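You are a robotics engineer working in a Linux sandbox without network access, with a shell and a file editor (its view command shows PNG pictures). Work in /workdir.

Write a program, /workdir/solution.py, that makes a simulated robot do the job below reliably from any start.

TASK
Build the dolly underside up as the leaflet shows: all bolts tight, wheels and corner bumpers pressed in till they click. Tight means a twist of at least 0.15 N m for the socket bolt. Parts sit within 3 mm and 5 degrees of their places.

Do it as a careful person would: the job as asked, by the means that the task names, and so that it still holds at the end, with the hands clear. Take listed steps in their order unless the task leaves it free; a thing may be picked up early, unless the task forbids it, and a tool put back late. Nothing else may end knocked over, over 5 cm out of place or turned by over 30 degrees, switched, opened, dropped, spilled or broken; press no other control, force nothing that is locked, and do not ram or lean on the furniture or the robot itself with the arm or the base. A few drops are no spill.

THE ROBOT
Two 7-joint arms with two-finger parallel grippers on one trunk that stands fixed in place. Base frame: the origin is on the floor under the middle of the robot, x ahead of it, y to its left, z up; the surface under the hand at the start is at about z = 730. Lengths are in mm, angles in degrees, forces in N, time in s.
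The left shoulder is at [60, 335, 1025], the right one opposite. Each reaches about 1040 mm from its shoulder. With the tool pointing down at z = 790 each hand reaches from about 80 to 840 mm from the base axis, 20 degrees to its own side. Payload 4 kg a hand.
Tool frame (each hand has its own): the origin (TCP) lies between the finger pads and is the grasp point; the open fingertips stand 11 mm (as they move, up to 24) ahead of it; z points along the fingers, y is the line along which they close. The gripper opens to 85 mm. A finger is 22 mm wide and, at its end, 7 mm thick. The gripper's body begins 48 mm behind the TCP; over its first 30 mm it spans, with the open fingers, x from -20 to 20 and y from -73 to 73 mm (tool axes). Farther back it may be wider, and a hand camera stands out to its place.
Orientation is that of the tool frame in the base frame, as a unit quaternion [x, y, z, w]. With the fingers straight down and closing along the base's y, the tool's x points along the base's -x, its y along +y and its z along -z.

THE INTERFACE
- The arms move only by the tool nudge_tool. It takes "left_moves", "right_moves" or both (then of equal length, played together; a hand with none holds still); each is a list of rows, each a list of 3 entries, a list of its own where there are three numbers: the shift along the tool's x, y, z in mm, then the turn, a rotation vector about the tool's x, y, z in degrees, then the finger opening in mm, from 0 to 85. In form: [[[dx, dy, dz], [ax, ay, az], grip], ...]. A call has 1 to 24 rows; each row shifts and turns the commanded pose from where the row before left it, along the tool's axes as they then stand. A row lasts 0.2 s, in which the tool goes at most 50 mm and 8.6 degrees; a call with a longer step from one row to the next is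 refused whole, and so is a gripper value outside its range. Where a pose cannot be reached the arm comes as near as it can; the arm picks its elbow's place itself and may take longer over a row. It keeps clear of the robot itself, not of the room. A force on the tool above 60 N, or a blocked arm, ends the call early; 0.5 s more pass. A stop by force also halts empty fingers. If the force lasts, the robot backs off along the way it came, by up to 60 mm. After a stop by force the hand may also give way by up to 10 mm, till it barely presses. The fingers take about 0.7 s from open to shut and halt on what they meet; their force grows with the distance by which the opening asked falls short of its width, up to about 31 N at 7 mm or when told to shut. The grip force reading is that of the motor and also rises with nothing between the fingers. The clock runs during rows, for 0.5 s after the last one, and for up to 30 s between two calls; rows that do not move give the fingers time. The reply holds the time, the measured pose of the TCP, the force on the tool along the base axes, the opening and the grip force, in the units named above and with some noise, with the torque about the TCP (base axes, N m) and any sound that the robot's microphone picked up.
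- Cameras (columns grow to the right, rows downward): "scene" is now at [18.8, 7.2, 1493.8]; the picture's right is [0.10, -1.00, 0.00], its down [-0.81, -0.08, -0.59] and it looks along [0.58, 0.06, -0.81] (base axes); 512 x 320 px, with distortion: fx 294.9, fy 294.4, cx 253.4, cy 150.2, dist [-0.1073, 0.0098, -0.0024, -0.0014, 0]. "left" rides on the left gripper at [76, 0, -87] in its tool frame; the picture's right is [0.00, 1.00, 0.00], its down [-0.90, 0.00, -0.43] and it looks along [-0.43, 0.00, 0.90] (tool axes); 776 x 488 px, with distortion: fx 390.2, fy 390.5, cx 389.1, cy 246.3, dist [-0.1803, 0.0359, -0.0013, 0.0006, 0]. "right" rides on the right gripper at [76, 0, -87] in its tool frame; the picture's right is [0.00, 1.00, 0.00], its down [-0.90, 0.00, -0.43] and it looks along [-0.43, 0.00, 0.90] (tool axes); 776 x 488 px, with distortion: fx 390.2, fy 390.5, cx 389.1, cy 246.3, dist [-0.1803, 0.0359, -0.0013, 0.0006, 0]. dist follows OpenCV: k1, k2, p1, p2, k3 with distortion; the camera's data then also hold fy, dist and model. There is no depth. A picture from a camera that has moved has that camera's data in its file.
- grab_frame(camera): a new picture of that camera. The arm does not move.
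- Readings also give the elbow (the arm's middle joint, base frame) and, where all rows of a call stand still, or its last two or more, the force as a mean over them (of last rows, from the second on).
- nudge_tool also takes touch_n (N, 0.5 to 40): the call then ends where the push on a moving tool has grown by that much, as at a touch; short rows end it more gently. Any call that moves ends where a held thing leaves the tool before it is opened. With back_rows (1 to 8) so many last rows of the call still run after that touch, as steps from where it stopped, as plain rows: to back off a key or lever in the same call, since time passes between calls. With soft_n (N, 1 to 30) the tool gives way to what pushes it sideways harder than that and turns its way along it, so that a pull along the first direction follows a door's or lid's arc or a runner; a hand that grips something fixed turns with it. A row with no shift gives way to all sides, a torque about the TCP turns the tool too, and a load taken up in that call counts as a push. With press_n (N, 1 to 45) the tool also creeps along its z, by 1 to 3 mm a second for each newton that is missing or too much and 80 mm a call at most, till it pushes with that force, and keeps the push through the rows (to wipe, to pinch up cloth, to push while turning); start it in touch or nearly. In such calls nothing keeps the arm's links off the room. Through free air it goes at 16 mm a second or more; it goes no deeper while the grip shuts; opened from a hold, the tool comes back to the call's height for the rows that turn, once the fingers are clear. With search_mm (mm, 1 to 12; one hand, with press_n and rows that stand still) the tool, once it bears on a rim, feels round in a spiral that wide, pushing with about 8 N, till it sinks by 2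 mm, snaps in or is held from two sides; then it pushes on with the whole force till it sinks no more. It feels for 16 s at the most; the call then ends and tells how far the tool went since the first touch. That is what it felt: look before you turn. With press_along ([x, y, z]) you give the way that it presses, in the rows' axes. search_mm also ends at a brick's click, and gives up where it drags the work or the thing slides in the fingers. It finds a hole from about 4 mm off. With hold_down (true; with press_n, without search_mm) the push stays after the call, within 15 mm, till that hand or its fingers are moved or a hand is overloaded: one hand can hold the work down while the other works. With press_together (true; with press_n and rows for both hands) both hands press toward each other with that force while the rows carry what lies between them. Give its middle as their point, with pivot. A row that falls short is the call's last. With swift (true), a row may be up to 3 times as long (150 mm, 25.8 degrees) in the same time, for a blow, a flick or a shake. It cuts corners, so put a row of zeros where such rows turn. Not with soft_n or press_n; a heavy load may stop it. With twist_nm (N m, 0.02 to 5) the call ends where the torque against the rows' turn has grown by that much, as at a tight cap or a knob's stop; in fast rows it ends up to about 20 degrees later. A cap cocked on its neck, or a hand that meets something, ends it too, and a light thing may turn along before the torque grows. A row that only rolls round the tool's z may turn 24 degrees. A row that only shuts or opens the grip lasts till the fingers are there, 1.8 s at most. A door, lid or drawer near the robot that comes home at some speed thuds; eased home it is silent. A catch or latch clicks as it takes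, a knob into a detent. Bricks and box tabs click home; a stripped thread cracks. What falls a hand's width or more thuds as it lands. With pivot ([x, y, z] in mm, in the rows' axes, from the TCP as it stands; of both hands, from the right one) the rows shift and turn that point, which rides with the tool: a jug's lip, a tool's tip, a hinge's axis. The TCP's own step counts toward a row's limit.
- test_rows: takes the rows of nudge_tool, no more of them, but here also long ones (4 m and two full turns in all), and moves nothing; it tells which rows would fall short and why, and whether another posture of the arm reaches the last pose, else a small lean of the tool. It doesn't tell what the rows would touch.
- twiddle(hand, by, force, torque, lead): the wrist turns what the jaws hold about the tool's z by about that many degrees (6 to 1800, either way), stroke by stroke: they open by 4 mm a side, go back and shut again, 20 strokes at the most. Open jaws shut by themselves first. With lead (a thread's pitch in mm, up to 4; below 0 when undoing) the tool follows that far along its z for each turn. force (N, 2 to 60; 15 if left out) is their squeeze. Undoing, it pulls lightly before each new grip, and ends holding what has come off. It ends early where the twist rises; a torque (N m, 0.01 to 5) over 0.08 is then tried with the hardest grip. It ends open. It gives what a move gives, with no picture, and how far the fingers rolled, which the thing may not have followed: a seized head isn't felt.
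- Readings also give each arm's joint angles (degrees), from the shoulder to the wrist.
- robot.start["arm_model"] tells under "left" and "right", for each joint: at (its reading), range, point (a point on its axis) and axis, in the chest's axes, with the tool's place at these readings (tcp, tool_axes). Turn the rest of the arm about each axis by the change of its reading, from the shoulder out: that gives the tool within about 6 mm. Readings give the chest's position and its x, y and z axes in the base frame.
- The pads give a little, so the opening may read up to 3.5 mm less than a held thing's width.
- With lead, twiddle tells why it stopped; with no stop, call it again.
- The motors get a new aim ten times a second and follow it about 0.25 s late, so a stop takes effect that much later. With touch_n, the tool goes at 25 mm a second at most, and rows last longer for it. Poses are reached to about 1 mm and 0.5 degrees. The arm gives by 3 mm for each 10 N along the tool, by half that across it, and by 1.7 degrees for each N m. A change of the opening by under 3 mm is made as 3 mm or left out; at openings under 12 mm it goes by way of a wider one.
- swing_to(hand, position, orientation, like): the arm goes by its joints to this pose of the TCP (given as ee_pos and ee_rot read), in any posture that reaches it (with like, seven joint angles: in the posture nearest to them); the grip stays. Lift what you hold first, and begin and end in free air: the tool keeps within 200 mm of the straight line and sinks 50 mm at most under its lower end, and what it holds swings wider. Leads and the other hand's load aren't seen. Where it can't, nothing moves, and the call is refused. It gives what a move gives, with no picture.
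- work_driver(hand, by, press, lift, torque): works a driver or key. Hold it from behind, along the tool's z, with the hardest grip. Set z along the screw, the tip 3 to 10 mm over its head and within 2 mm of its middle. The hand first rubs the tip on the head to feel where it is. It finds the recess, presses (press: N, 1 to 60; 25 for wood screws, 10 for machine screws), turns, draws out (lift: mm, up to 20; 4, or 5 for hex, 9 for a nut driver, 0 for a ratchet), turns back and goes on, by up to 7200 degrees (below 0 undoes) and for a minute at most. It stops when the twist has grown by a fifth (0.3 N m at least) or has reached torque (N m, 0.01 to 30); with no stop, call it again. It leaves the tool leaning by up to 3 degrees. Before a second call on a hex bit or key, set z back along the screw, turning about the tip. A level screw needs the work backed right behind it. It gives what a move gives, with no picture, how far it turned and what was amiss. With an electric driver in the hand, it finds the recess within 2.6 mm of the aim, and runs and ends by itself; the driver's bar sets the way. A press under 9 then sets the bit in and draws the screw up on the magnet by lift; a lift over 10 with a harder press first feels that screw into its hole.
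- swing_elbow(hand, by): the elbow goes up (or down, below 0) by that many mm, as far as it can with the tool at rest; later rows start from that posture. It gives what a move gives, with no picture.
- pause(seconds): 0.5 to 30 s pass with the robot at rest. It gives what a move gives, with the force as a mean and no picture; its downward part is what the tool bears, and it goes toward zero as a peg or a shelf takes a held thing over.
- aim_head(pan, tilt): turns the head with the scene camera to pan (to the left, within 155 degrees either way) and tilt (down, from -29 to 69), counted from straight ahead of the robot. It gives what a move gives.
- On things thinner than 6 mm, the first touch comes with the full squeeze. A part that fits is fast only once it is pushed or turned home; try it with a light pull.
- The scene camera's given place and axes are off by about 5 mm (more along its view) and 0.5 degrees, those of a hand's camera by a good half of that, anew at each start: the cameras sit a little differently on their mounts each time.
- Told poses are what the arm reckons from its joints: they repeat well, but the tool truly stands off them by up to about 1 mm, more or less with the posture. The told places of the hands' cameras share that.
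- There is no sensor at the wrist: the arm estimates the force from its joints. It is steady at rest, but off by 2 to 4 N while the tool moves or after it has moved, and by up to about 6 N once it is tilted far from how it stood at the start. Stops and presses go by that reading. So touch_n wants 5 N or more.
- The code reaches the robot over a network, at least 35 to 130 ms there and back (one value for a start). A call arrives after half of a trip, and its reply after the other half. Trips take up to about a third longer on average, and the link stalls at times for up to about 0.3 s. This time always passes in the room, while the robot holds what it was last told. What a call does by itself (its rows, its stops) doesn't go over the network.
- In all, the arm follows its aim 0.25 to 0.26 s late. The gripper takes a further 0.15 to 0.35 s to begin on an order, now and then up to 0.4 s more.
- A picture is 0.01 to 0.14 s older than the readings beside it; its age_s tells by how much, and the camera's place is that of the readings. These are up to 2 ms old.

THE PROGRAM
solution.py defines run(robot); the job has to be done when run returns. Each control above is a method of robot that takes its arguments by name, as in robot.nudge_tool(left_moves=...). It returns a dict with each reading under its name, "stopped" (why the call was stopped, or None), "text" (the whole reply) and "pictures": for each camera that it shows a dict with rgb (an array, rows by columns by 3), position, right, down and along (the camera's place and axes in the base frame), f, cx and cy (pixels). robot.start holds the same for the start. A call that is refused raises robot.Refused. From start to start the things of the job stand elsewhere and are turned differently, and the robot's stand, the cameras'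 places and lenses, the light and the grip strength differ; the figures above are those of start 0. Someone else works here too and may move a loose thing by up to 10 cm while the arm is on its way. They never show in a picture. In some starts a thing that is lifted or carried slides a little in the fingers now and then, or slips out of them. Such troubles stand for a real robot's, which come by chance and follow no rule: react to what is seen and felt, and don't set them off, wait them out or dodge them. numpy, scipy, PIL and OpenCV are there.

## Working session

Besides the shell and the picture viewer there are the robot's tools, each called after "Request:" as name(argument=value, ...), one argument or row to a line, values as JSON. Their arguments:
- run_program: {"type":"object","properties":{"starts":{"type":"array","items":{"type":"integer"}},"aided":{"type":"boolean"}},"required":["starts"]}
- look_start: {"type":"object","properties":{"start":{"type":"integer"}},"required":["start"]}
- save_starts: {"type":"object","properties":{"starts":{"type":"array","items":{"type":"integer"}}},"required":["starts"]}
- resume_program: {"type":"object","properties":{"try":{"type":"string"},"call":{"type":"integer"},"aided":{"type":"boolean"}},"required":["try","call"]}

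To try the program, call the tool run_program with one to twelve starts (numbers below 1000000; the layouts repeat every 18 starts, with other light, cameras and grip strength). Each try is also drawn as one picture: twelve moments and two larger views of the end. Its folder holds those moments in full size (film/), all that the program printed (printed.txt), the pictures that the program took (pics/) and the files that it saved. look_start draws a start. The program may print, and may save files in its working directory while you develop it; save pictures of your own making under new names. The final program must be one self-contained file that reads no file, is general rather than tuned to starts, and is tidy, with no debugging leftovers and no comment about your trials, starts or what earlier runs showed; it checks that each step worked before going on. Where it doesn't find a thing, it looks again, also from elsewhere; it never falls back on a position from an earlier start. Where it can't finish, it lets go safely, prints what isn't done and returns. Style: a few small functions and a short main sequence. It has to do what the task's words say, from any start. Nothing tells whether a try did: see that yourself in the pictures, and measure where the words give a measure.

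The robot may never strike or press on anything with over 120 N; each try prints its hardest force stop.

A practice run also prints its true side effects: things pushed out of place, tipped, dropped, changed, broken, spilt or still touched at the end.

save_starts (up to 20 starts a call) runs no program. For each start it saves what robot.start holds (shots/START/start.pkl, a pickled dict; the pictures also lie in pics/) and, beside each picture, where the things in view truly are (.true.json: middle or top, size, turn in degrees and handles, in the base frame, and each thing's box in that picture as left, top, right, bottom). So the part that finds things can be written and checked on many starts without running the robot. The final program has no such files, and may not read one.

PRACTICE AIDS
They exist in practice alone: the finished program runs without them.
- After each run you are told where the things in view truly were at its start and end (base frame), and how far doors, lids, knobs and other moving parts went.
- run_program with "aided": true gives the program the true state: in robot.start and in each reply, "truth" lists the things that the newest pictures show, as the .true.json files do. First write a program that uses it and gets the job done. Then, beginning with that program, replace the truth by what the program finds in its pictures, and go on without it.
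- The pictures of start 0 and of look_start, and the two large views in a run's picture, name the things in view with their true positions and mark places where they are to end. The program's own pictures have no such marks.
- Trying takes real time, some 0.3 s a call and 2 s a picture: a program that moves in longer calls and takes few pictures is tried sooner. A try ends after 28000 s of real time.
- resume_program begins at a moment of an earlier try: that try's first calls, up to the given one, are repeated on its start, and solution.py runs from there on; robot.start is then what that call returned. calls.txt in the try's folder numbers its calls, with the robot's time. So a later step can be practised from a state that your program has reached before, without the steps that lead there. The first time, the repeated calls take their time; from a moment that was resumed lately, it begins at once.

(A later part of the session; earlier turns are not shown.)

```bash
cd /workdir; cat src/d_*.py src/e_*.py src/f_*.py
```

```text
# ---------------------------------------------------------------- arms

DOWN = turn(180 * Y)
SWIVELS = np.array([30, 20, 40, 10, 50])


def spin(axis, angles):
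    return Rotation.from_rotvec(np.reshape(angles, (-1, 1)) * axis).as_matrix().reshape(np.shape(angles) + (3, 3))


def wrap(degrees):
    return (degrees + 180) % 360 - 180


def glide(start, end, extra_turn=0):
    """Poses from start to end, close together: the TCP goes straight while the tool leans over and rolls evenly."""
    axis = np.cross(start[:3, 2], end[:3, 2])
    lean = unit(axis) * angle(start[:3, 2], end[:3, 2])
    roll = turn_of(inverse(turn(lean) @ start) @ end)[2] + extra_turn
    way = step_between(start, end)[:3]
    count = 3 * int(0.999 + max(length(way) / 44, length(np.r_[lean, roll]) / 16))
    return [nudged(start, np.r_[way, lean] * share) @ turn(Z * roll * share) for share in np.linspace(0, 1, count + 1)]


class Arm:
    """One arm with its gripper and camera."""

    def __init__(self, robot, side):
        self.robot, self.side, self.sign = robot, side, 1 if side == 'left' else -1
        model = robot.start['arm_model'][side]
        joints = np.array(model['point'] + [model['tcp']]) + robot.start['chest position']
        self.shoulder, self.links = joints[1], length(np.diff(joints[1::2], axis=0))
        self.limits = np.array(model['range'])
        self.clicks = 0
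        self.note(robot.start)
        self.grip = min(self.opening, 85)
        self.lens = inverse(self.pose) @ View(robot.start['pictures'][side]).told
        self.lens_error, self.mat, self.load = np.eye(4), None, None

    def note(self, reply):
        self.pose = shift(reply[self.side + '_ee_pos'])
        self.pose[:3, :3] = Rotation.from_quat(reply[self.side + '_ee_rot']).as_matrix()
        self.opening = reply[self.side + '_grip_width']
        self.joints = np.array(reply[self.side + '_joint angles'])
        self.clicks += any(sound in reply['text'] for sound in ('snap', 'click'))
        return reply

    def look(self):
        view = View(self.robot.grab_frame(camera=self.side)['pictures'][self.side], self)
        self.pose = view.tool
        return view

    def postures(self, poses):
        """The joint angles that reach each pose, one set for every swivel of the elbow."""
        upper, fore, hand = self.links
        poses = np.asarray(poses)[..., None, :, :]
        wrist = poses[..., :3, 3] - hand * poses[..., :3, 2] - self.shoulder
        span = length(wrist)[..., None].clip(abs(upper - fore) + 1, upper + fore - 0.01)
        ahead = unit(wrist)
        left = unit(np.cross(Z, ahead))
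        swivel = np.radians(SWIVELS)[:, None]
        along = (upper ** 2 - fore ** 2 + span ** 2) / (2 * span)
        elbow = along * ahead + np.sqrt(upper ** 2 - along ** 2) * (
            np.cos(swivel) * np.cross(ahead, left) + np.sin(swivel) * self.sign * left)
        link, angles = np.eye(3), []
        for direction in (elbow, ahead * span - elbow, poses[..., :3, 2]):
            local = np.einsum('...ji,...j->...i', link, unit(direction))
            angles += [np.arctan2(local[..., 1], local[..., 0]), np.arccos(local[..., 2].clip(-1, 1))]
            link = link @ spin(Z, angles[-2]) @ spin(Y, angles[-1])
        local = np.einsum('...ji,...j->...i', link, -poses[..., :3, 0])
        joints = np.degrees(np.stack(angles + [np.arctan2(local[..., 1], local[..., 0])], -1))
        return joints * (-self.sign, 1, self.sign, 1, self.sign, 1, self.sign)

    def posture(self, poses):
        """The easiest joint angles for each pose, and by how many degrees they keep from any end or straight joint."""
        joints = self.postures(poses)
        gaps = np.minimum(joints - self.limits[:, 0], self.limits[:, 1] - joints)
        gaps = np.minimum(gaps.min(-1), np.minimum(joints[..., 3] - 12, joints[..., 5] - 5)) - abs(SWIVELS - 30) / 4
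        best = np.minimum(gaps, 25).argmax(-1)[..., None, None]
        return np.take_along_axis(joints, best, -2)[..., 0, :], gaps.max(-1)

    def rows(self, poses, stride=45, turning=8.4):
        rows, start = [], self.pose
        for pose in poses:
            step = inverse(start) @ pose
            count = int(0.999 + max(length(step[:3, 3]) / stride, length(turn_of(step)) / turning))
            part = turn_of(step) / max(count, 1)
            rows += [[(turn(-i * part)[:3, :3] @ step[:3, 3] / count).tolist(), part.tolist(), float(self.grip)]
                     for i in range(count)]
            start = pose
        return rows

    def still(self, count=1):
        return [[[0, 0, 0], [0, 0, 0], float(self.grip)]] * count

    def nudge(self, rows, **options):
        return self.note(self.robot.nudge_tool(**{self.side + '_moves': rows}, **options))

    def follow(self, *poses, stride=45):
        rows = self.rows(poses, stride) + self.still()
        for first in range(0, len(rows), 24):
            stopped = self.nudge(rows[first:first + 24])['stopped']
            if stopped:
                raise Trouble(stopped)

    def feel(self, goal, force=10):
        """Goes gently toward a goal till something pushes back, and tells how far short it is left."""
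        self.nudge(self.rows([goal], 4)[:23] + self.still(), touch_n=force)
        return length(step_between(self.pose, goal)[:3])

    def press(self, force, *way, **options):
        """Presses straight down, sliding along the way if one is given."""
        rows = self.rows(way) + self.still(4)
        self.nudge(self.still(20 - len(rows)) + rows, press_n=force, press_along=(-self.pose[2, :3]).tolist(), **options)

    def can_follow(self, poses):
        rows = self.rows(poses[::-1][::len(poses) // 20 + 1][::-1], 1000, 90) + self.still()
        return 'fall short' not in self.robot.test_rows(**{self.side + '_moves': rows})['text']

    def swing(self, pose):
        try:
            self.note(self.robot.swing_to(hand=self.side, position=pose[:3, 3].tolist(), like=self.posture(pose)[0].tolist(),
                                          orientation=Rotation.from_matrix(pose[:3, :3]).as_quat().tolist()))
        except self.robot.Refused as refusal:
            raise Trouble(refusal)

        self.grip = opening
        self.nudge(self.still())

    def at(self, pose):
        miss = step_between(self.pose, pose)
        return length(miss[:3]) < 8 and length(miss[3:]) < 3

    def in_reach(self, pose):
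        """The pose, drawn toward the shoulder if the elbow would be nearly straight there."""
        wrist = pose[:3, 3] - self.links[2] * pose[:3, 2] - self.shoulder
        excess = length(wrist[:2]) - np.sqrt(max((self.links[:2].sum() - 12) ** 2 - wrist[2] ** 2, 0))
        return shift(-max(excess, 0) * unit(wrist * (1, 1, 0))) @ pose

    def route(self, goal, height, farthest):
        """Three legs at a height: back to x = farthest, across with the roll that the wrist has room for, and out."""
        start, end = (raised(pose, height - pose[2, 3]) for pose in (self.pose, goal))
        first, last = (shift(min(farthest - pose[0, 3], 0) * X) @ pose for pose in (start, end))
        rolls = self.postures(glide(first, last))[:, 0, 6]
        missing = self.posture(goal)[0][6] - self.joints[6] - wrap(np.diff(rolls)).sum()
        legs = glide(start, first), glide(first, last, 360 * self.sign * round(missing / 360)), glide(last, end)
        return [[self.in_reach(pose) for pose in leg] for leg in legs]


# ---------------------------------------------------------------- the four kinds of part

Hold = namedtuple('Hold', 'pose width flaw')


def headings(*leans):
    """Turns: each lean (a rotation vector) at so many headings."""
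    return np.array([turn(Z * 360 * i / count) @ turn(lean) for lean, count in leans for i in range(count)])


def holds(point, width, leans, offsets, depths, turns, flaw=0):
    """Poses of a part in the tool frame, with the tool leaning and a point of the part offset and so deep on the pads."""
    return [Hold(shift(x, 0, fingertip(width) - depth) @ turn((180 + lean) * Y) @ turned @ shift(-np.array(point)),
                 width, flaw + abs(x) / 7 + (max(depths) - depth) / 3)
            for lean in leans for x in offsets for depth in depths for turned in turns]


class Kind:
    """What the program knows of one kind of part.

    colour: its test against the mat; sure: the least sureness that counts as seeing it; rests: ways it may lie,
    the usual ones first; spins: turns that leave it unchanged; holds: ways to grip it; seat: its place on the deck
    at a corner; entry: how far it goes in; push: the force that it is put in with; play: how far it may stop short
    of its seat when it is let go; stands: ways it may stand at its seat; tilt: how far it may lean there.
    """

    def __init__(self, **facts):
        vars(self).update(facts)


AS_IT_IS, BOTH_ENDS, ACROSS = headings((0 * X, 1)), headings((0 * X, 2)), headings((0 * X, 4))[1::2]
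ROUND, BOTH_FACES = headings((0 * X, 24)), headings((0 * X, 24), (180 * X, 24))
DISC_RESTS = [headings((0 * X, 1), (25 * X, 8), (50 * X, 12), (85 * X, 12))]
FORKS = Kind(
    name='fork', shape=FORK, sure=0.52, spins=AS_IT_IS, entry=POCKET_DEPTH, push=10, play=2.5, tilt=2.2,
    stands=[np.eye(4)] + [shift(2.5 * Z) @ turn(lean) for lean in (6.5 * X, -6.5 * X, 3.5 * Y, -3.5 * Y)] + [shift(5 * Z)],
    colour=lambda light, red, blue: (red + blue > 0.075) & (abs(red - blue + 0.03) < 0.1) & (light > -0.8),
    rests=[headings((0 * X, 30)),
           headings((99 * X, 20), (-99 * X, 20), (-104 * Y, 20), (139 * Y, 20), (25 * Y, 20), (-25 * Y, 20))],
    holds=holds((FORK_EARS, 0, 28), 31, range(-70, 71, 10), [0], [13, 10], BOTH_ENDS)
    + holds((FORK_EARS, 0, 33), 27, (-55, -45, -35, 35, 45, 55), [0], [12], ACROSS, 2),
    seat=lambda corner: shift(*POCKET * corner, -POCKET_DEPTH) @ turn(-90 * corner[1] * Z))
BOLTS = Kind(
    name='bolt', shape=BOLT, sure=0.66, spins=ROUND, entry=SHANK - THREAD, push=8, play=4.5, tilt=8,
    stands=[shift(-depth * Z) for depth in (0, THREAD / 2, THREAD)],
    colour=lambda light, red, blue: (light < -1) & (red < 0.3),
    rests=[headings((79 * X, 20), (45 * X, 10), (120 * X, 12), (180 * X, 1))],
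    holds=holds((0, 0, HEAD / 2), 13, range(-65, 66, 10), (-7.5, -6, -3, 0, 3, 6, 7.5), [4.5, 3.2], AS_IT_IS)
    + holds((0, 0, HEAD / 2), 13, np.outer((-1, 1), range(80, 141, 15)).flat, (-6, 0, 6), [4], AS_IT_IS)
    + holds((0, 0, -4), 26, [0], (-9, -5, 0, 5, 9), [4], headings((79 * Y, 18)), 2),
    seat=lambda corner: FORKS.seat(corner) @ shift(FORK_HOLE, 0, PLATE + THREAD))
WHEELS = Kind(
    name='wheel', shape=WHEEL, sure=0.75, spins=BOTH_FACES, entry=EAR_TOP - AXLE_SEAT + 24, push=10, play=8, tilt=8,
    stands=[np.eye(4), shift(4 * Y)],
    colour=lambda light, red, blue: red > 0.55, rests=DISC_RESTS,
    holds=holds((0, 0, 0), 50, range(-90, 91, 15), (-4, 0, 4), [8], AS_IT_IS),
    seat=lambda corner: FORKS.seat(corner) @ shift(FORK_EARS, 0, AXLE_SEAT) @ turn(90 * X))
BUMPERS = Kind(
    name='bumper', shape=BUMPER, sure=0.7, spins=BOTH_FACES, entry=PIN_HEIGHT, push=16, play=8, tilt=8,
    stands=[np.eye(4), shift(4 * Z)],
    colour=lambda light, red, blue: blue < -0.45, rests=DISC_RESTS,
    holds=holds((0, 0, 0), 34, range(-45, 46, 15), (-6, 0, 6), [5.5, 3], AS_IT_IS),
    seat=lambda corner: shift(*PIN * corner, 8))
KINDS = [FORKS, BOLTS, WHEELS, BUMPERS]


# ---------------------------------------------------------------- finding the parts

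def ground_level(points):
    """The height of the deck, mat or table under points given in the deck's frame."""
    on_mat = (abs(points[..., :2] - (-40, 0)) < (185, 450)).all(-1)
    return np.select([(abs(points[..., :2]) < (110, 155)).all(-1), on_mat], [0, MAT_TOP], TABLE_TOP)


def laid(shape, rest, spot):
    """The pose of a shape that lies on a spot, turned by rest."""
    pose = shift(spot) @ rest @ shift(-shape.middle)
    return raised(pose, spot[2] - carry(pose, shape.corners)[:, 2].min())


def settled(shape, pose, deck, views):
    """The pose slid along the line of sight till the shape just rests on the mat or table, if it nearly does."""
    corners = carry(inverse(deck) @ pose, shape.corners)
    gap = 0.2 + TABLE.gaps(corners, np.zeros(len(corners))).min()
    sight = sum(unit(view.eye - pose[:3, 3]) for view in views)
    return shift(-gap * sight / sight[2]) @ pose if -4 < gap < (0 if shape is WHEEL else 3) else pose


def colour_map(kind, deck, views):
    """Places on the table and, for each, the share of the views that show the kind's colour there."""
    places = box(np.arange(-234, 231, 3), np.arange(-570, 571, 3), [0]).reshape(155, -1, 3)
    places[..., 2] = levels = ground_level(places)
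    placed = carry(raised(deck, 7), places)
    hits, looks = np.zeros(levels.shape), np.full(levels.shape, 0.5)
    for view in views:
        pixels = view.pixels(placed)
        seen = cv2.erode(view.sees(placed).astype(np.uint8), np.ones((3, 3))) > 0
        hits += seen & view.tinted(pixels, kind.colour)
        looks += seen
    hits[LEAFLET.gaps(places.reshape(-1, 3), np.zeros(levels.size)).reshape(levels.shape) < 3] = 0
    return carry(deck, places), cv2.GaussianBlur(hits / looks, (0, 0), kind.shape.radius / 9)


def edge_maps(view, spot, reach, tolerance):
    """Round a spot of the picture, how surely an edge of each of six directions lies within the tolerance."""
    half, grown = int(1.3 * reach / view.grain(spot)), 2 * round(tolerance / view.grain(spot) / 2) + 1
    corner = view.pixels(spot).round() - half
    pixels = corner + np.moveaxis(np.indices((2 * half, 2 * half))[::-1], 0, -1)
    colours = sample(view.colours, pixels)
    down, right = np.gradient(colours, axis=(0, 1)) / (colours[..., :1] + 20)
    changes = np.array([length(np.cos(a) * right + np.sin(a) * down) for a in np.arange(6) * np.pi / 6], np.float32)
    maps = changes ** 2 / (changes ** 2 + FAINT ** 2) * (changes / changes.max(0).clip(1e-6)) ** 8
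    maps = np.where(view.shows(pixels), maps, 0.2)
    return corner, np.array([cv2.dilate(m, np.ones((grown, grown))) for m in maps])


def guesses(shape, rests, spot, views, count):
    """The ways of lying near a spot whose outlines agree best with the views."""
    step = 1 + shape.radius / 25
    offsets = box(np.arange(-7, 8) * step, np.arange(-7, 8) * step, (-1, 3.5, 8))
    maps = [edge_maps(view, spot, shape.radius + 12 * step, 1.3 * step) for view in views]
    rated = []
    for rest in rests:
        pose, scores, total = laid(shape, rest, spot), 0, 1
        for view, (corner, image) in zip(views, maps):
            _, pixels, normals = view.outline(shape, pose, spacing=shape.radius / 12 / view.grain(spot))
            moves = view.pixels(spot + offsets) - view.pixels(spot)
            u, v = np.clip(pixels + moves[:, None] - corner + 0.5, 0, image.shape[1] - 1).astype(int).T
            directions = np.round(np.arctan2(normals[:, 1], normals[:, 0]) * 6 / np.pi).astype(int) % 6
            scores, total = scores + image[directions[:, None], v, u].sum(0), total + len(pixels)
        rated.append((scores.max() / total, shift(offsets[scores.argmax()]) @ pose))
    return [pose for _, pose in sorted(rated, key=lambda entry: -entry[0])[:count]]


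def colour_match(kind, pose, views, others):
    """The share of the outline that is in sight and has the kind's colour on just one side."""
    borders, total = 0, 5
    for view in views:
        _, pixels, normals = view.outline(kind.shape, pose, others)
        total += len(view.outline(kind.shape, pose)[0])
        if len(pixels):
            sides = view.tinted(np.array([pixels + 2.5 * normals, pixels - 2.5 * normals]), kind.colour)
            borders += np.logical_xor(*sides).sum()
    return borders / total


def nearest_views(views, spot):
    return sorted((view for view in views if view.sees(spot)), key=lambda view: view.grain(spot))[:4]


def recognise(kind, guess, deck, views, others):
    """How sure it is that a part lies about as guessed, and that part."""
    pose, match = locate(kind.shape, guess, views, (4, 4, 4, 12, 12, 12), others)
    sureness = match + colour_match(kind, pose, views, others) / 2
    return sureness, Thing(kind.shape, settled(kind.shape, pose, deck, views))


def identify(kind, spot, deck, views, others):
    """The part that lies near a spot, with how sure that is."""
    views = nearest_views(views, spot + 8 * Z)
    found = [(0, None)]
    for rests in kind.rests if len(views) > 1 else []:
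        found += [recognise(kind, guess, deck, views, others) for guess in guesses(kind.shape, rests, spot, views[:3], 4)]
        if not 0.3 < max(sureness for sureness, _ in found) < kind.sure + 0.1:
            break
    return max(found, key=lambda entry: entry[0])


def search(kind, count, deck, views, others):
    """Up to so many parts of a kind that the views show beside the other things."""
    places, shares = colour_map(kind, deck, views)
    for other in others:
        gaps = other.shape.gaps(carry(inverse(other.pose), places.reshape(-1, 3) + 7 * Z), np.zeros(shares.size))
        shares[gaps.reshape(shares.shape) < (15 if other.shape is WHEEL else 2)] = 0
    found = []
    for _ in range(14):
        if shares.max() < 0.12 or sum(sureness > kind.sure + 0.12 for sureness, _ in found) >= count:
            break
        spot = places.reshape(-1, 3)[shares.argmax()]
        sureness, part = identify(kind, spot, deck, views, others)
        shares[length(places - spot) < kind.shape.radius * 0.7 + 6] = 0
        if sureness > kind.sure and all(length(other.middle - part.middle) > 8 for other in others if other.shape is kind.shape):
            found = [entry for entry in found if entry[0] > sureness or length(entry[1].middle - part.middle) > kind.shape.radius / 2]
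            if all(length(other.middle - part.middle) > kind.shape.radius / 2 for _, other in found):
                found.append((sureness, part))
            shares[length(places - part.middle) < kind.shape.radius + 4] = 0
    return [part for _, part in sorted(found, key=lambda entry: -entry[0])[:count]]
```

```bash
cd /workdir; cat src/g_*.py src/h_*.py
```

```text
# ---------------------------------------------------------------- the bench and the way across it

DECK_LEVEL = 760
TRUNK = Thing(Shape(box((-200, 130), (-420, 420), (600, 1150))), np.eye(4))
STATIONS = [(25, 370, 185, 60, -5), (-25, 370, 200, 90, -5), (-80, 420, 170, 110, 25), (-100, 190, 205, 0, 10),
            (-110, 50, 180, 0, -5), (-70, 0, 130, 0, -30), (-40, 70, 140, 75, 25), (-20, 20, 160, 160, 25)]


def room(poses, balls, things):
    """How far the balls, carried by each pose, stay clear of the things."""
    centres = carry(np.array(poses), balls[:, :3])
    gaps, radii = np.full(centres.shape[:2], WIDE), np.broadcast_to(balls[:, 3], centres.shape[:2])
    for thing in things:
        corners = carry(thing.pose, thing.shape.corners)
        near = (centres[..., 2] - radii < corners[:, 2].max() + WIDE) & (gaps.min(1) > -3)[:, None]
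        near[near] = np.maximum(corners.min(0) - centres[near], centres[near] - corners.max(0)).max(1) < radii[near] + WIDE
        gaps[near] = np.minimum(gaps[near], thing.shape.gaps(carry(inverse(thing.pose), centres[near]), radii[near]))
    return gaps.min(1)


def find_deck(view):
    """A first guess of the deck's pose from the head camera: four light pockets in a dark face."""
    def grid(half):
        return np.stack(np.meshgrid(*[np.arange(-half, half + 1, 4)] * 2, [0], indexing='ij'), -1)[:, :, 0]

    ground, best = grid(500) + (600, 0, DECK_LEVEL), (-np.inf,)
    light = np.log(np.maximum(sample(view.colours, view.pixels(ground))[..., 0], 0) + 15)
    for yaw in range(-45, 46, 3):
        spots = abs(carry(turn(-yaw * Z), grid(200)))[..., :2]
        pockets, face = (abs(spots - POCKET) < (22, 41)).all(-1), (spots < (106, 150)).all(-1)
        pattern = ((pockets - pockets.sum() / face.sum()) * face).astype(np.float32)
        scores = cv2.matchTemplate(light, pattern, cv2.TM_CCORR) / np.square(pattern).sum()
        if scores.max() > best[0]:
            best = scores.max(), shift(ground.reshape(-1, 3)[np.ravel_multi_index(
                np.unravel_index(scores.argmax(), scores.shape), ground.shape[:2])] + (200, 200, 0)) @ turn(yaw * Z)
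    if best[0] < 0.4:
        raise Trouble('the deck is not in sight')
    return best[1]


def calibrate(arm, deck, views):
    """Finds the deck and how the arm's camera sits on its mount, from views of the deck."""
    def model(step, view):
        return view.pose @ inverse(view.pose @ nudged(np.eye(4), step[6:])) @ nudged(deck, step[:6])

    for reach in (16, 6, 2):
        step, match = fit(DECK, views, model, [20, 20, 0.02, 0.02, 0.02, 5, 3, 3, 6, 0.4, 0.4, 0.4], reach)
        deck, arm.lens_error = nudged(deck, step[:6]), arm.lens_error @ nudged(np.eye(4), step[6:])
        for view in views:
            view.pose = view.told @ arm.lens_error
    return deck, match


class Bench:
    """The arms, and what is known to stand on the table."""

    def __init__(self, robot):
        self.robot, self.arms = robot, [Arm(robot, side) for side in ('left', 'right')]
        self.deck, self.loose, self.fitted, self.done = None, [], {}, set()
        self.last_grasp, self.bad_grasps = np.eye(4), []

    def to_do(self):
        return [step for step in itertools.product(KINDS, CORNERS) if step not in self.done]

    def fixtures(self, *shapes):
        return [Thing(shape, self.deck.pose) for shape in shapes]

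    def parts(self, *without):
        return [thing for thing in self.loose + list(self.fitted.values()) if thing not in without]

    def obstacles(self, *without):
        return self.fixtures(TABLE, LEAFLET, DECK, JIG) + [TRUNK] + self.parts(*without)

    def screens(self, spot, *without):
        """The things that may hide what lies at a spot."""
        return self.fixtures(JIG) + [thing for thing in self.parts(*without) if length(thing.middle - spot) < 170]

    def seat(self, kind, corner):
        return self.deck.pose @ kind.seat(corner)

    def clicks(self):
        return sum(arm.clicks for arm in self.arms)

    def parking(self, arm):
        return shift(400, 500 * arm.sign, 1030) @ turn(40 * arm.sign * Z) @ DOWN

    def park(self, arm):
        """Takes an arm aside, and turns its shoulder back if a reach across has flipped it."""
        if not arm.at(self.parking(arm)):
            self.move(arm, self.parking(arm))
            if arm.joints[1] < 5:
                arm.swing(self.parking(arm))

    def travel(self, arm, goal, *near):
        """Takes the tool to a goal, with the other arm out of the way."""
        for other in self.arms:
            if other is not arm:
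                self.park(other)
        self.move(arm, goal, *near)

    def free_route(self, arm, goal, near):
        """The route that keeps best clear of everything while it stays low and direct."""
        balls = hand_balls(max(arm.grip, arm.opening))
        if arm.load:
            dots = arm.load.shape.balls
            balls = np.vstack([balls, np.c_[carry(arm.load.pose, dots[:, :3]), dots[:, 3]]])
        table, leaflet, *things = self.obstacles(*near)
        best = np.inf, None
        for detour, rise, back in sorted((rise / 20 + back / 50, rise, back) for rise in range(0, 200, 15) for back in (0, 130)):
            if detour < best[0]:
                legs = arm.route(goal, max(arm.pose[2, 3], goal[2, 3]) + rise, self.deck.pose[0, 3] + 20 if back else np.inf)
                flaw = detour + sum(max(wanted - room(sum(legs, []), balls, group).min(), 0)
                                    for group, wanted in (([table] + things, 10), ([leaflet], 10), (near, 4)))
                best = min(best, (flaw, legs), key=lambda entry: entry[0])
        return [pose for leg in best[1] for pose in leg[::3]] + [goal]

    def move(self, arm, goal, *near):
        """Goes by a free route, or high up by the joints where the arm can't follow that."""
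        route = self.free_route(arm, goal, near)
        if arm.can_follow(route):
            arm.follow(*route)
        if not arm.at(goal):
            deck = self.deck.pose
            back, _, out = arm.route(goal, max(arm.pose[2, 3], goal[2, 3], deck[2, 3] + 200), deck[0, 3] - 20)
            arm.follow(*back[::3])
            arm.swing(out[0])
            arm.follow(*out[::3], goal)

    def look(self, arm):
        """A picture from the arm's camera, with the colour that the mat has in it."""
        view, spots = arm.look(), carry(self.deck.pose, BARE_MAT)
        spots = spots[view.sees(spots)]
        if len(spots) > 60 or arm.mat is None:
            arm.mat = np.median(view.logs(view.pixels(spots[None]))[0], 0)
        view.mat = arm.mat
        return view

    def tour(self, arm, stations, jitter=0):
        """Pictures from stations over the deck: place (mirrored for the right arm), heading and lean."""
        views, arm.grip = [], 85
        for x, y, z, heading, lean in stations:
            goal = self.deck.pose @ shift(x - jitter, (y + jitter) * arm.sign, z) @ turn(heading * arm.sign * Z) @ DOWN @ turn(lean * Y)
            goal = arm.in_reach(goal)
            if arm.posture(goal)[1] > 3:
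                self.travel(arm, goal)
                views.append(self.look(arm))
        return views

    def set_up(self):
        """Finds the deck, calibrates both hand cameras on it, and finds the parts."""
        for arm in self.arms:
            arm.swing(self.parking(arm))
        self.deck, views = Thing(DECK, find_deck(View(self.robot.grab_frame(camera='scene')['pictures']['scene']))), []
        decks = []
        for arm in self.arms:
            seen = self.tour(arm, STATIONS)
            self.deck.pose, match = calibrate(arm, self.deck.pose, seen[3:])
            for view in seen:
                view.pose = view.told @ arm.lens_error
            if match < 0.35:
                raise Trouble('the deck was not recognised')
            views += seen
            decks.append(self.deck.pose)
        self.deck.pose = nudged(decks[0], step_between(*decks) / 2)
        self.take_stock(views)

    def survey(self, jitter):
        return [view for arm in self.arms for view in self.tour(arm, STATIONS[:7], jitter)]

    def seated(self, kind, corner, views):
        """The part's pose if the views show it in its seat, home or not yet, else None."""
        seat = self.seat(kind, corner)
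        others = self.screens(seat[:3, 3], self.fitted.get((kind, corner))) + [Thing(DECK, self.deck.pose, -1)]
        pose, match = max((locate(kind.shape, seat @ stand, views, (2, 2, 2, 3, 3, 3), others) for stand in kind.stands),
                          key=lambda entry: entry[1])
        miss = step_between(seat, pose)
        if match > 0.45 and length(miss[:2]) < 4.5 and miss[2] < kind.play and angle(seat[:3, 2], pose[:3, 2]) < kind.tilt:
            return pose

    def take_stock(self, views):
        self.loose = []
        for kind in (WHEELS, BUMPERS, FORKS, BOLTS):
            missing = sum((kind, corner) not in self.fitted for corner in CORNERS)
            if missing:
                self.loose += search(kind, missing, self.deck.pose, views, self.fixtures(JIG, DECK) + self.parts())


# ---------------------------------------------------------------- choosing arm and hold

Plan = namedtuple('Plan', 'cost arm part hold grasp target')


def opening_for(width):
    return width + min(4 + width / 4, 14)


def lifted(tools, height):
    """Tool poses raised the way by which open fingers slide off a part."""
    across, out = tools[..., :3, 1], tools.copy()
    out[..., :3, 3] += height * unit(Z - across * across[..., 2:])
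    return out


def spun(kind, pose):
    """All poses in which the part looks as at this one, among them those with a level y axis."""
    if len(kind.spins) > 1 and abs(pose[2, 2]) < 0.98:
        pose = frame(pose[:3, 3], pose[:3, 2], np.cross(Z, pose[:3, 2]))
    return pose @ kind.spins


def awkwardness(arm, tools, width, things):
    """How ill the hand fits at each pose, open and shut to that width; infinite where it can't go."""
    costs = np.full(len(tools), np.inf)
    chosen = np.flatnonzero((tools[:, 2, 2] < -0.3) & (abs(tools[:, 2, 1]) < 0.55))
    if len(chosen):
        leeway = arm.posture([tools[chosen], lifted(tools[chosen], 20)])[1].min(0)
        chosen, leeway = chosen[leeway > 4], leeway[leeway > 4]
        shut = hand_balls(width)
        balls = np.vstack([hand_balls(opening_for(width)), shut[shut[:, 3] < 4]])
        gaps = np.array([room(tools[chosen], balls, group) for group in (things[:1], things[1:])])
        flaws = (4 / gaps.clip(0.1)).sum(0) + 25 / leeway + 2 * tools[chosen, 2, 2] + 2 + 6 * abs(tools[chosen, 2, 1])
        costs[chosen] = np.where(gaps.min(0) > 0.5, flaws, np.inf)
    return costs


def easiest(arm, holds, poses, things, turning=0.1):
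    """For each hold, the least awkward of the part's poses and its cost; turning the tool costs too."""
    tools = poses @ inverse(np.array([hold.pose for hold in holds]))[:, None]
    costs = turning * length((tools - arm.pose)[..., :3, :3].reshape(len(holds), -1, 9))
    widths = np.array([hold.width for hold in holds])
    for width in set(widths):
        costs[widths == width] += awkwardness(arm, tools[widths == width].reshape(-1, 4, 4), width, things).reshape(-1, len(poses))
    return poses[costs.argmin(1)], costs.min(1)


def handiest(bench, arm, poses):
    """Of the poses, the one that what the arm holds is brought to most easily, or None."""
    best, costs = easiest(arm, [Hold(arm.load.pose, arm.opening, 0)], poses, bench.obstacles(), 1)
    return best[0] if np.isfinite(costs[0]) else None


def plan_carry(bench, arms, kind, part, targets, turning=0.1):
    """The best way for one of the arms to bring a part to one of the target poses, or None."""
    things, plans = bench.obstacles(part), []
    for arm in arms:
        starts, costs = easiest(arm, kind.holds, spun(kind, part.pose), things, turning)
        usable = np.flatnonzero(np.isfinite(costs))
        holds = [kind.holds[i] for i in usable]
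        for i, hold, end, cost in zip(usable, holds, *easiest(arm, holds, targets, things, 0)) if holds else []:
            grasp = starts[i] @ inverse(hold.pose)
            failures = sum(length(step_between(grasp, other)) < 30 for other in bench.bad_grasps)
            plans.append(Plan(costs[i] + cost + hold.flaw + 2 * failures, arm, part, hold, grasp, end))
    return cheapest(plan for plan in plans if np.isfinite(plan.cost))


def cheapest(plans):
    return min(filter(None, plans), key=lambda plan: plan.cost, default=None)


def resting_places(bench, part, rest):
    """Poses in which the part, turned by rest, could lie on the mat, from the roomiest and handiest spots on."""
    spots = carry(bench.deck.pose, BARE_MAT[(abs(BARE_MAT[:, :2] + (40, 0)) < (150, 400)).all(1)])
    ball = np.array([[0, 0, 0, part.shape.radius + 22]])
    merits = room([shift(spot) for spot in spots], ball, bench.obstacles(part)[1:])
    merits -= length(spots[:, :2] - (520, 0)) / 15 + 30 * (length(spots - part.middle) < 40)
    places = []
    for _ in range(4):
        spot = spots[merits.argmax()]
        merits[length(spots - spot) < 120] = -np.inf
        places += [laid(part.shape, heading @ rest, spot) for heading in ROUND[::3]]
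    return places


def plan_relay(bench, kind, part, seats):
    """A way to lay the part down where it can be taken to its seat from, or None."""
    places = resting_places(bench, part, kind.rests[0][0])
    if plan_carry(bench, bench.arms, kind, part, np.concatenate([spun(kind, place) for place in places])):
        for place in places:
            plan = plan_carry(bench, bench.arms, kind, part, spun(kind, place))
            if plan and plan_carry(bench, bench.arms, kind, Thing(kind.shape, place), seats):
                return plan


def overhead(bench, point, opening, things, fuss):
    """The arm and tool pose that best bring the fingertips onto a point; fuss is the cost of each degree of lean."""
    leans, options = np.repeat((0, 2, 3, 4, 5, 6, 8, 12, 16, 22, 30), len(ROUND)), []
    for arm in bench.arms:
        outward = [turn(lean * unit(np.cross(point - arm.shoulder, Z))) @ roll for lean, roll in zip(leans, itertools.cycle(ROUND))]
        tools = shift(point) @ outward @ DOWN @ shift(-fingertip(opening) * Z)
        tools[:, 2, 3] += 11 * np.sin(np.radians(leans))
        costs = awkwardness(arm, tools, opening, things) + fuss * leans + length((tools - arm.pose)[:, :3, :3].reshape(-1, 9)) / 5
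        options.append((costs.min() + 0.5 * arm.at(bench.parking(arm)), arm, tools[costs.argmin()]))
    cost, arm, tool = min(options, key=lambda option: option[0])
    if not np.isfinite(cost):
        raise Trouble('no hand can get over that place')
    return arm, tool
```

```bash
cd /workdir; cat src/i_*.py
```

```text
# ---------------------------------------------------------------- handling the parts

TWISTS = (0.25, 0.25, 0.25, 0.2, 0.2, 0.2, 0.17, 0.17)
SNAP, ATTEMPTS = 38, 8
SLIPS = [shift(x, 0, z) @ turn(swing * Y) for swing in (0, -12, 12, -26, 26)
         for x, z in ((0, 0), (3, 0), (-3, 0), (0, 3), (0, -3), (0, 7))]


def view_point(bench, spot):
    """An arm, and a tool pose that points at a spot from above."""
    arm, tool = overhead(bench, spot + 100 * Z, 40, bench.obstacles(), 0)
    return arm, raised(tool, -95)


def look_over(bench, arm, tool, width, backs=((45, 70), (0, 45))):
    """Pictures of what lies ahead of a tool pose, one from each (side, back) offset.

    Where the hand can't stand there, it goes higher up, or is set upright and turned.
    """
    views, arm.grip = [], opening_for(width)
    for side, back in backs:
        poses, detours = [], []
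        for aim in [tool, *frame(tool[:3, 3], -Z, tool[:3, 1]) @ ROUND[::3]]:
            for y, up in itertools.product((side, -side), (0, 20, 50, 90)):
                poses.append(arm.in_reach(raised(aim @ shift(-10, y, -min(back / -aim[2, 2], back + 50)), up)))
                detours.append(up / 25 + length(step_between(tool, aim)) / 6)
        costs = awkwardness(arm, np.array(poses), width, bench.obstacles()) + detours
        if np.isfinite(costs.min()):
            bench.travel(arm, poses[costs.argmin()])
            views.append(bench.look(arm))
    return views


def examine(bench, arm, kind, part, tool, width):
    """Looks at a loose part from close by, and corrects where it is known to lie."""
    views, deck = look_over(bench, arm, tool, width), bench.deck.pose
    others, spot = bench.screens(part.middle, part), carry(inverse(deck), part.middle)
    found = [identify(kind, carry(deck, (*spot[:2], ground_level(spot))), deck, views, others)]
    if views:
        found.append(recognise(kind, part.pose, deck, views, others))
    sureness, seen = max(found, key=lambda entry: entry[0])
    if sureness < kind.sure:
        raise Trouble(f'the {kind.name} is not where it was')
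    part.pose = seen.pose


def choose(bench, kind, seats):
    """A plan for the handiest part of a kind: to its seat if possible, else to a better place on the mat."""
    parts = [part for part in bench.loose if part.shape is kind.shape]
    parts = [part for part in parts if ground_level(carry(inverse(bench.deck.pose), part.middle)) == 0] or parts
    plan = cheapest(plan_carry(bench, bench.arms, kind, part, seats) for part in parts)
    for part in parts:
        if not plan:
            arm, tool = view_point(bench, part.middle)
            examine(bench, arm, kind, part, tool, 40)
            plan = plan_carry(bench, bench.arms, kind, part, seats) or plan_relay(bench, kind, part, seats)
    if not plan:
        raise Trouble(f'no {kind.name} can be got at')
    return plan


def pick(bench, plan):
    arm = plan.arm
    arm.grip = opening_for(plan.hold.width)
    bench.travel(arm, lifted(plan.grasp, 40), plan.part)
    if arm.feel(lifted(plan.grasp, 10)) > 4 or arm.feel(plan.grasp) > 3:
        raise Trouble('the fingers met something on the way down')
    miss = (inverse(arm.pose) @ plan.grasp)[:3, 3] * (1, 0, 1)
    arm.set_grip(0)
    if arm.opening < 4:
        raise Trouble('the fingers closed on nothing')
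    bench.loose.remove(plan.part)
    arm.load = Thing(plan.part.shape, shift(miss) @ plan.hold.pose)
    if arm.feel(raised(arm.pose, 20), 20) > 6 or arm.opening < 4:
        raise Trouble('the part did not come up')


def let_go(arm):
    arm.set_grip(min(opening_for(arm.opening + 1), 85))
    arm.load = None
    arm.follow(lifted(arm.pose, 40))


def lay_down(bench, arm, target):
    release = target @ inverse(arm.load.pose)
    bench.travel(arm, raised(release, 30))
    arm.feel(release, 8)
    bench.loose.append(Thing(arm.load.shape, arm.pose @ arm.load.pose))
    let_go(arm)


def fetch(bench, kind, corner):
    """Gets a part of that kind into a hand, held so that it can be put into its seat."""
    seats = spun(kind, bench.seat(kind, corner))
    for _ in range(6):
        draft = choose(bench, kind, seats)
        bench.last_grasp = draft.grasp
        examine(bench, draft.arm, kind, draft.part, draft.grasp, draft.hold.width)
        plan = plan_carry(bench, [draft.arm], kind, draft.part, spun(kind, draft.target), 4)
        if plan:
            pick(bench, plan)
            if length(plan.target[:3, 3] - seats[0, :3, 3]) < 1:
                return plan
            lay_down(bench, plan.arm, plan.target)
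    raise Trouble(f'no {kind.name} could be picked up')


def see_load(arm, kind, view):
    """Corrects where the part is known to sit in the hand: it may have slid or swung between the pads."""
    squash = np.diag([1, arm.opening / 36 if kind is BUMPERS else 1, 1, 1])
    pads, expected = arm.pose @ shift((fingertip(arm.opening) - 4) * Z), arm.pose @ arm.load.pose @ squash
    fits = [locate(kind.shape, pads @ slip @ inverse(pads) @ expected, [view], (2.5, 0.5, 2.5, 1.5, 8, 1.5), axes=arm.pose)
            for slip in SLIPS]
    held, match = max(fits, key=lambda entry: entry[1] - length(step_between(expected, entry[0]) / (80, 80, 80, 250, 250, 250)))
    if match < 0.4:
        raise Trouble(f'the {kind.name} is not seen in the hand')
    arm.load.pose = inverse(arm.pose) @ held @ inverse(squash)


def take_aim(bench, plan, kind, corner):
    """From a look just above the seat, the tool pose that puts the part into it."""
    arm, deck, target = plan.arm, bench.deck.pose, plan.target
    for _ in range(4):
        bench.travel(arm, raised(target @ inverse(arm.load.pose), kind.entry + 12))
        view = bench.look(arm)
        if abs(arm.opening - plan.hold.width) > 3.5:
            raise Trouble(f'the {kind.name} is not held as it should be')
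        if kind is BOLTS and locate(FORK, bench.seat(FORKS, corner), [view], (2, 2, 2, 3, 3, 3))[1] < 0.25:
            raise Trouble('the fork has left its pocket')
        see_load(arm, kind, view)
        others = [Thing(thing.shape, thing.pose, 0) for thing in bench.screens(target[:3, 3])]
        others.append(Thing(kind.shape, arm.pose @ arm.load.pose))
        seen, _ = locate(DECK, deck, [view], (1.5, 1.5, 0.5, 0.2, 0.2, 0.3), others)
        release = seen @ inverse(deck) @ target @ inverse(arm.load.pose)
        if arm.at(raised(release, kind.entry + 12)):
            return release
        target = handiest(bench, arm, spun(kind, target))
        if target is None:
            break
    raise Trouble(f'the {kind.name} has shifted too far in the hand')


def put_in(bench, plan, kind, corner):
    """Lowers the part into its seat, feeling round for it if need be."""
    arm = plan.arm
    for search in (3, 5):
        release = take_aim(bench, plan, kind, corner)
        arm.follow(raised(release, kind.entry + 8))
        arm.feel(raised(release, kind.entry + 2))
        for options in ({}, {'search_mm': search}):
            arm.press(kind.push, **options)
            if kind is FORKS:
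                arm.press(kind.push, *[shift(point) @ arm.pose for point in ring(2.5, 0, corners=12)], arm.pose)
            if arm.pose[2, 3] - release[2, 3] < kind.play and arm.opening > 4:
                bench.fitted[kind, corner] = Thing(kind.shape, bench.seat(kind, corner))
                return let_go(arm)
        arm.follow(raised(arm.pose, 15))
    raise Trouble(f'the {kind.name} does not go in')


def press_on(bench, part, force):
    """Presses on a part with shut fingers, and tells how far above its place it then stands."""
    top = np.r_[part.middle[:2], carry(part.pose, part.shape.corners)[:, 2].max()]
    arm, tool = overhead(bench, top, 0, bench.obstacles(part), 0.3)
    arm.grip = 0
    bench.travel(arm, raised(tool, 25))
    arm.feel(raised(tool, 5))
    arm.press(force)
    proud = arm.pose[2, 3] - tool[2, 3]
    arm.follow(raised(tool, 25))
    return proud


def tighten(bench, corner):
    """Turns a bolt that stands in its hole till its head is down and takes the full twist."""
    bolt = bench.fitted[BOLTS, corner]
    plate = bench.seat(BOLTS, corner)[:3, 3] - THREAD * Z
    arm, tool = overhead(bench, plate + 3 * Z, 13, bench.obstacles(bolt), 3)
    for twist in TWISTS:
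        seen = bench.seated(BOLTS, corner, look_over(bench, arm, tool, 13, [(40, 45), (0, 25)]))
        if seen is None:
            raise Trouble('the bolt is not in its hole')
        left = np.clip(seen[2, 3] - plate[2], 0, THREAD)
        grip = shift(*(carry(seen, HEAD / 2 * Z) - plate)[:2], min(left, 4) - 1.4) @ tool
        bench.travel(arm, raised(grip, 20), bolt)
        if arm.feel(raised(grip, 8)) > 4 or arm.feel(grip) > 3:
            raise Trouble('the fingers do not get round the bolt')
        reply = arm.note(bench.robot.twiddle(hand=arm.side, by=1800, force=20, torque=twist, lead=PITCH))
        arm.grip = opening_for(13)
        arm.follow(raised(arm.pose, 25))
        if 'torque' in (reply['stopped'] or ''):
            bolt.pose = raised(bench.seat(BOLTS, corner), -THREAD)
            if press_on(bench, bolt, 8) < 2:
                return
    raise Trouble('the bolt does not get tight')


def click_home(bench, kind, corner, clicks):
    """Presses a part till it is heard to click, or stands at its place under the hardest push."""
    for force in (SNAP, 45):
        if bench.clicks() > clicks:
            return
        proud = press_on(bench, bench.fitted[kind, corner], force)
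    if bench.clicks() == clicks and abs(proud) > 2.5:
        raise Trouble(f'the {kind.name} does not click home')


def install(bench, kind, corner):
    """Brings one part to its seat, makes it fast, and checks it."""
    clicks = bench.clicks()
    if (kind, corner) not in bench.fitted:
        plan = fetch(bench, kind, corner)
        clicks = bench.clicks()
        put_in(bench, plan, kind, corner)
        if kind is not BOLTS and bench.clicks() == clicks:
            views = look_over(bench, plan.arm, raised(plan.arm.pose, -40), plan.hold.width, [(0, 45), (45, 70)])
            if bench.seated(kind, corner, views) is None:
                raise Trouble(f'the {kind.name} is not in its seat')
    if kind is BOLTS:
        tighten(bench, corner)
    elif kind is not FORKS:
        click_home(bench, kind, corner, clicks)
    bench.done.add((kind, corner))
    bench.bad_grasps = []


def set_aside(bench, arm):
    """Lays what the hand holds on the mat: the usual way up, or else as it hangs."""
    kind = next(kind for kind in KINDS if kind.shape is arm.load.shape)
    part = Thing(kind.shape, arm.pose @ arm.load.pose)
    for rest in (kind.rests[0][0], shift(-part.pose[:3, 3]) @ part.pose):
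        place = handiest(bench, arm, np.concatenate([spun(kind, place) for place in resting_places(bench, part, rest)]))
        if place is not None:
            return lay_down(bench, arm, place)
    lay_down(bench, arm, resting_places(bench, part, rest)[0])


def free_hands(bench):
    """Lays down whatever a hand still holds, and takes both hands away."""
    for arm in bench.arms:
        if arm.load and arm.opening > 4:
            set_aside(bench, arm)
        elif not arm.at(bench.parking(arm)):
            let_go(arm)
    for arm in bench.arms:
        bench.park(arm)


def recover(bench, step, jitter):
    """After a failed step: empties the hands, and finds out anew what lies where."""
    bench.bad_grasps.append(bench.last_grasp)
    free_hands(bench)
    views = bench.survey(jitter)
    unbolted = [(FORKS, corner) for corner in CORNERS if (FORKS, corner) in bench.done and (BOLTS, corner) not in bench.fitted]
    for kind, corner in [step] + unbolted:
        seat = bench.seat(kind, corner)
        seen = bench.seated(kind, corner, nearest_views(views, seat[:3, 3]))
        if seen is None and ((kind, corner) in bench.fitted or kind is BOLTS):
            arm, tool = view_point(bench, seat[:3, 3])
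            seen = bench.seated(kind, corner, look_over(bench, arm, tool, 40))
        if seen is None:
            bench.fitted.pop((kind, corner), None)
            bench.done.discard((kind, corner))
        else:
            bench.fitted[kind, corner] = Thing(kind.shape, seat)
    bench.take_stock(views)


def build(bench):
    """Works through the leaflet's steps; after a failure it takes stock and tries again."""
    failures, shaken = [], False
    while bench.to_do() and failures.count(bench.to_do()[0]) < ATTEMPTS:
        step = bench.to_do()[0]
        try:
            if shaken:
                recover(bench, step, 25 * (len(failures) % 3 - 1))
            install(bench, *bench.to_do()[0])
            shaken = False
        except Trouble as trouble:
            print(f'{name_of(step)}: {trouble}')
            failures.append(step)
            shaken = True


def name_of(step):
    return f'{step[0].name} at corner {step[1]}'


def run(robot):
    bench = Bench(robot)
    try:
        bench.set_up()
        build(bench)
        free_hands(bench)
    except Trouble as trouble:
        print('Stopped:', trouble)
    print('Not done: ' + ', '.join(map(name_of, bench.to_do())) if bench.to_do() else 'The dolly is built.')
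```

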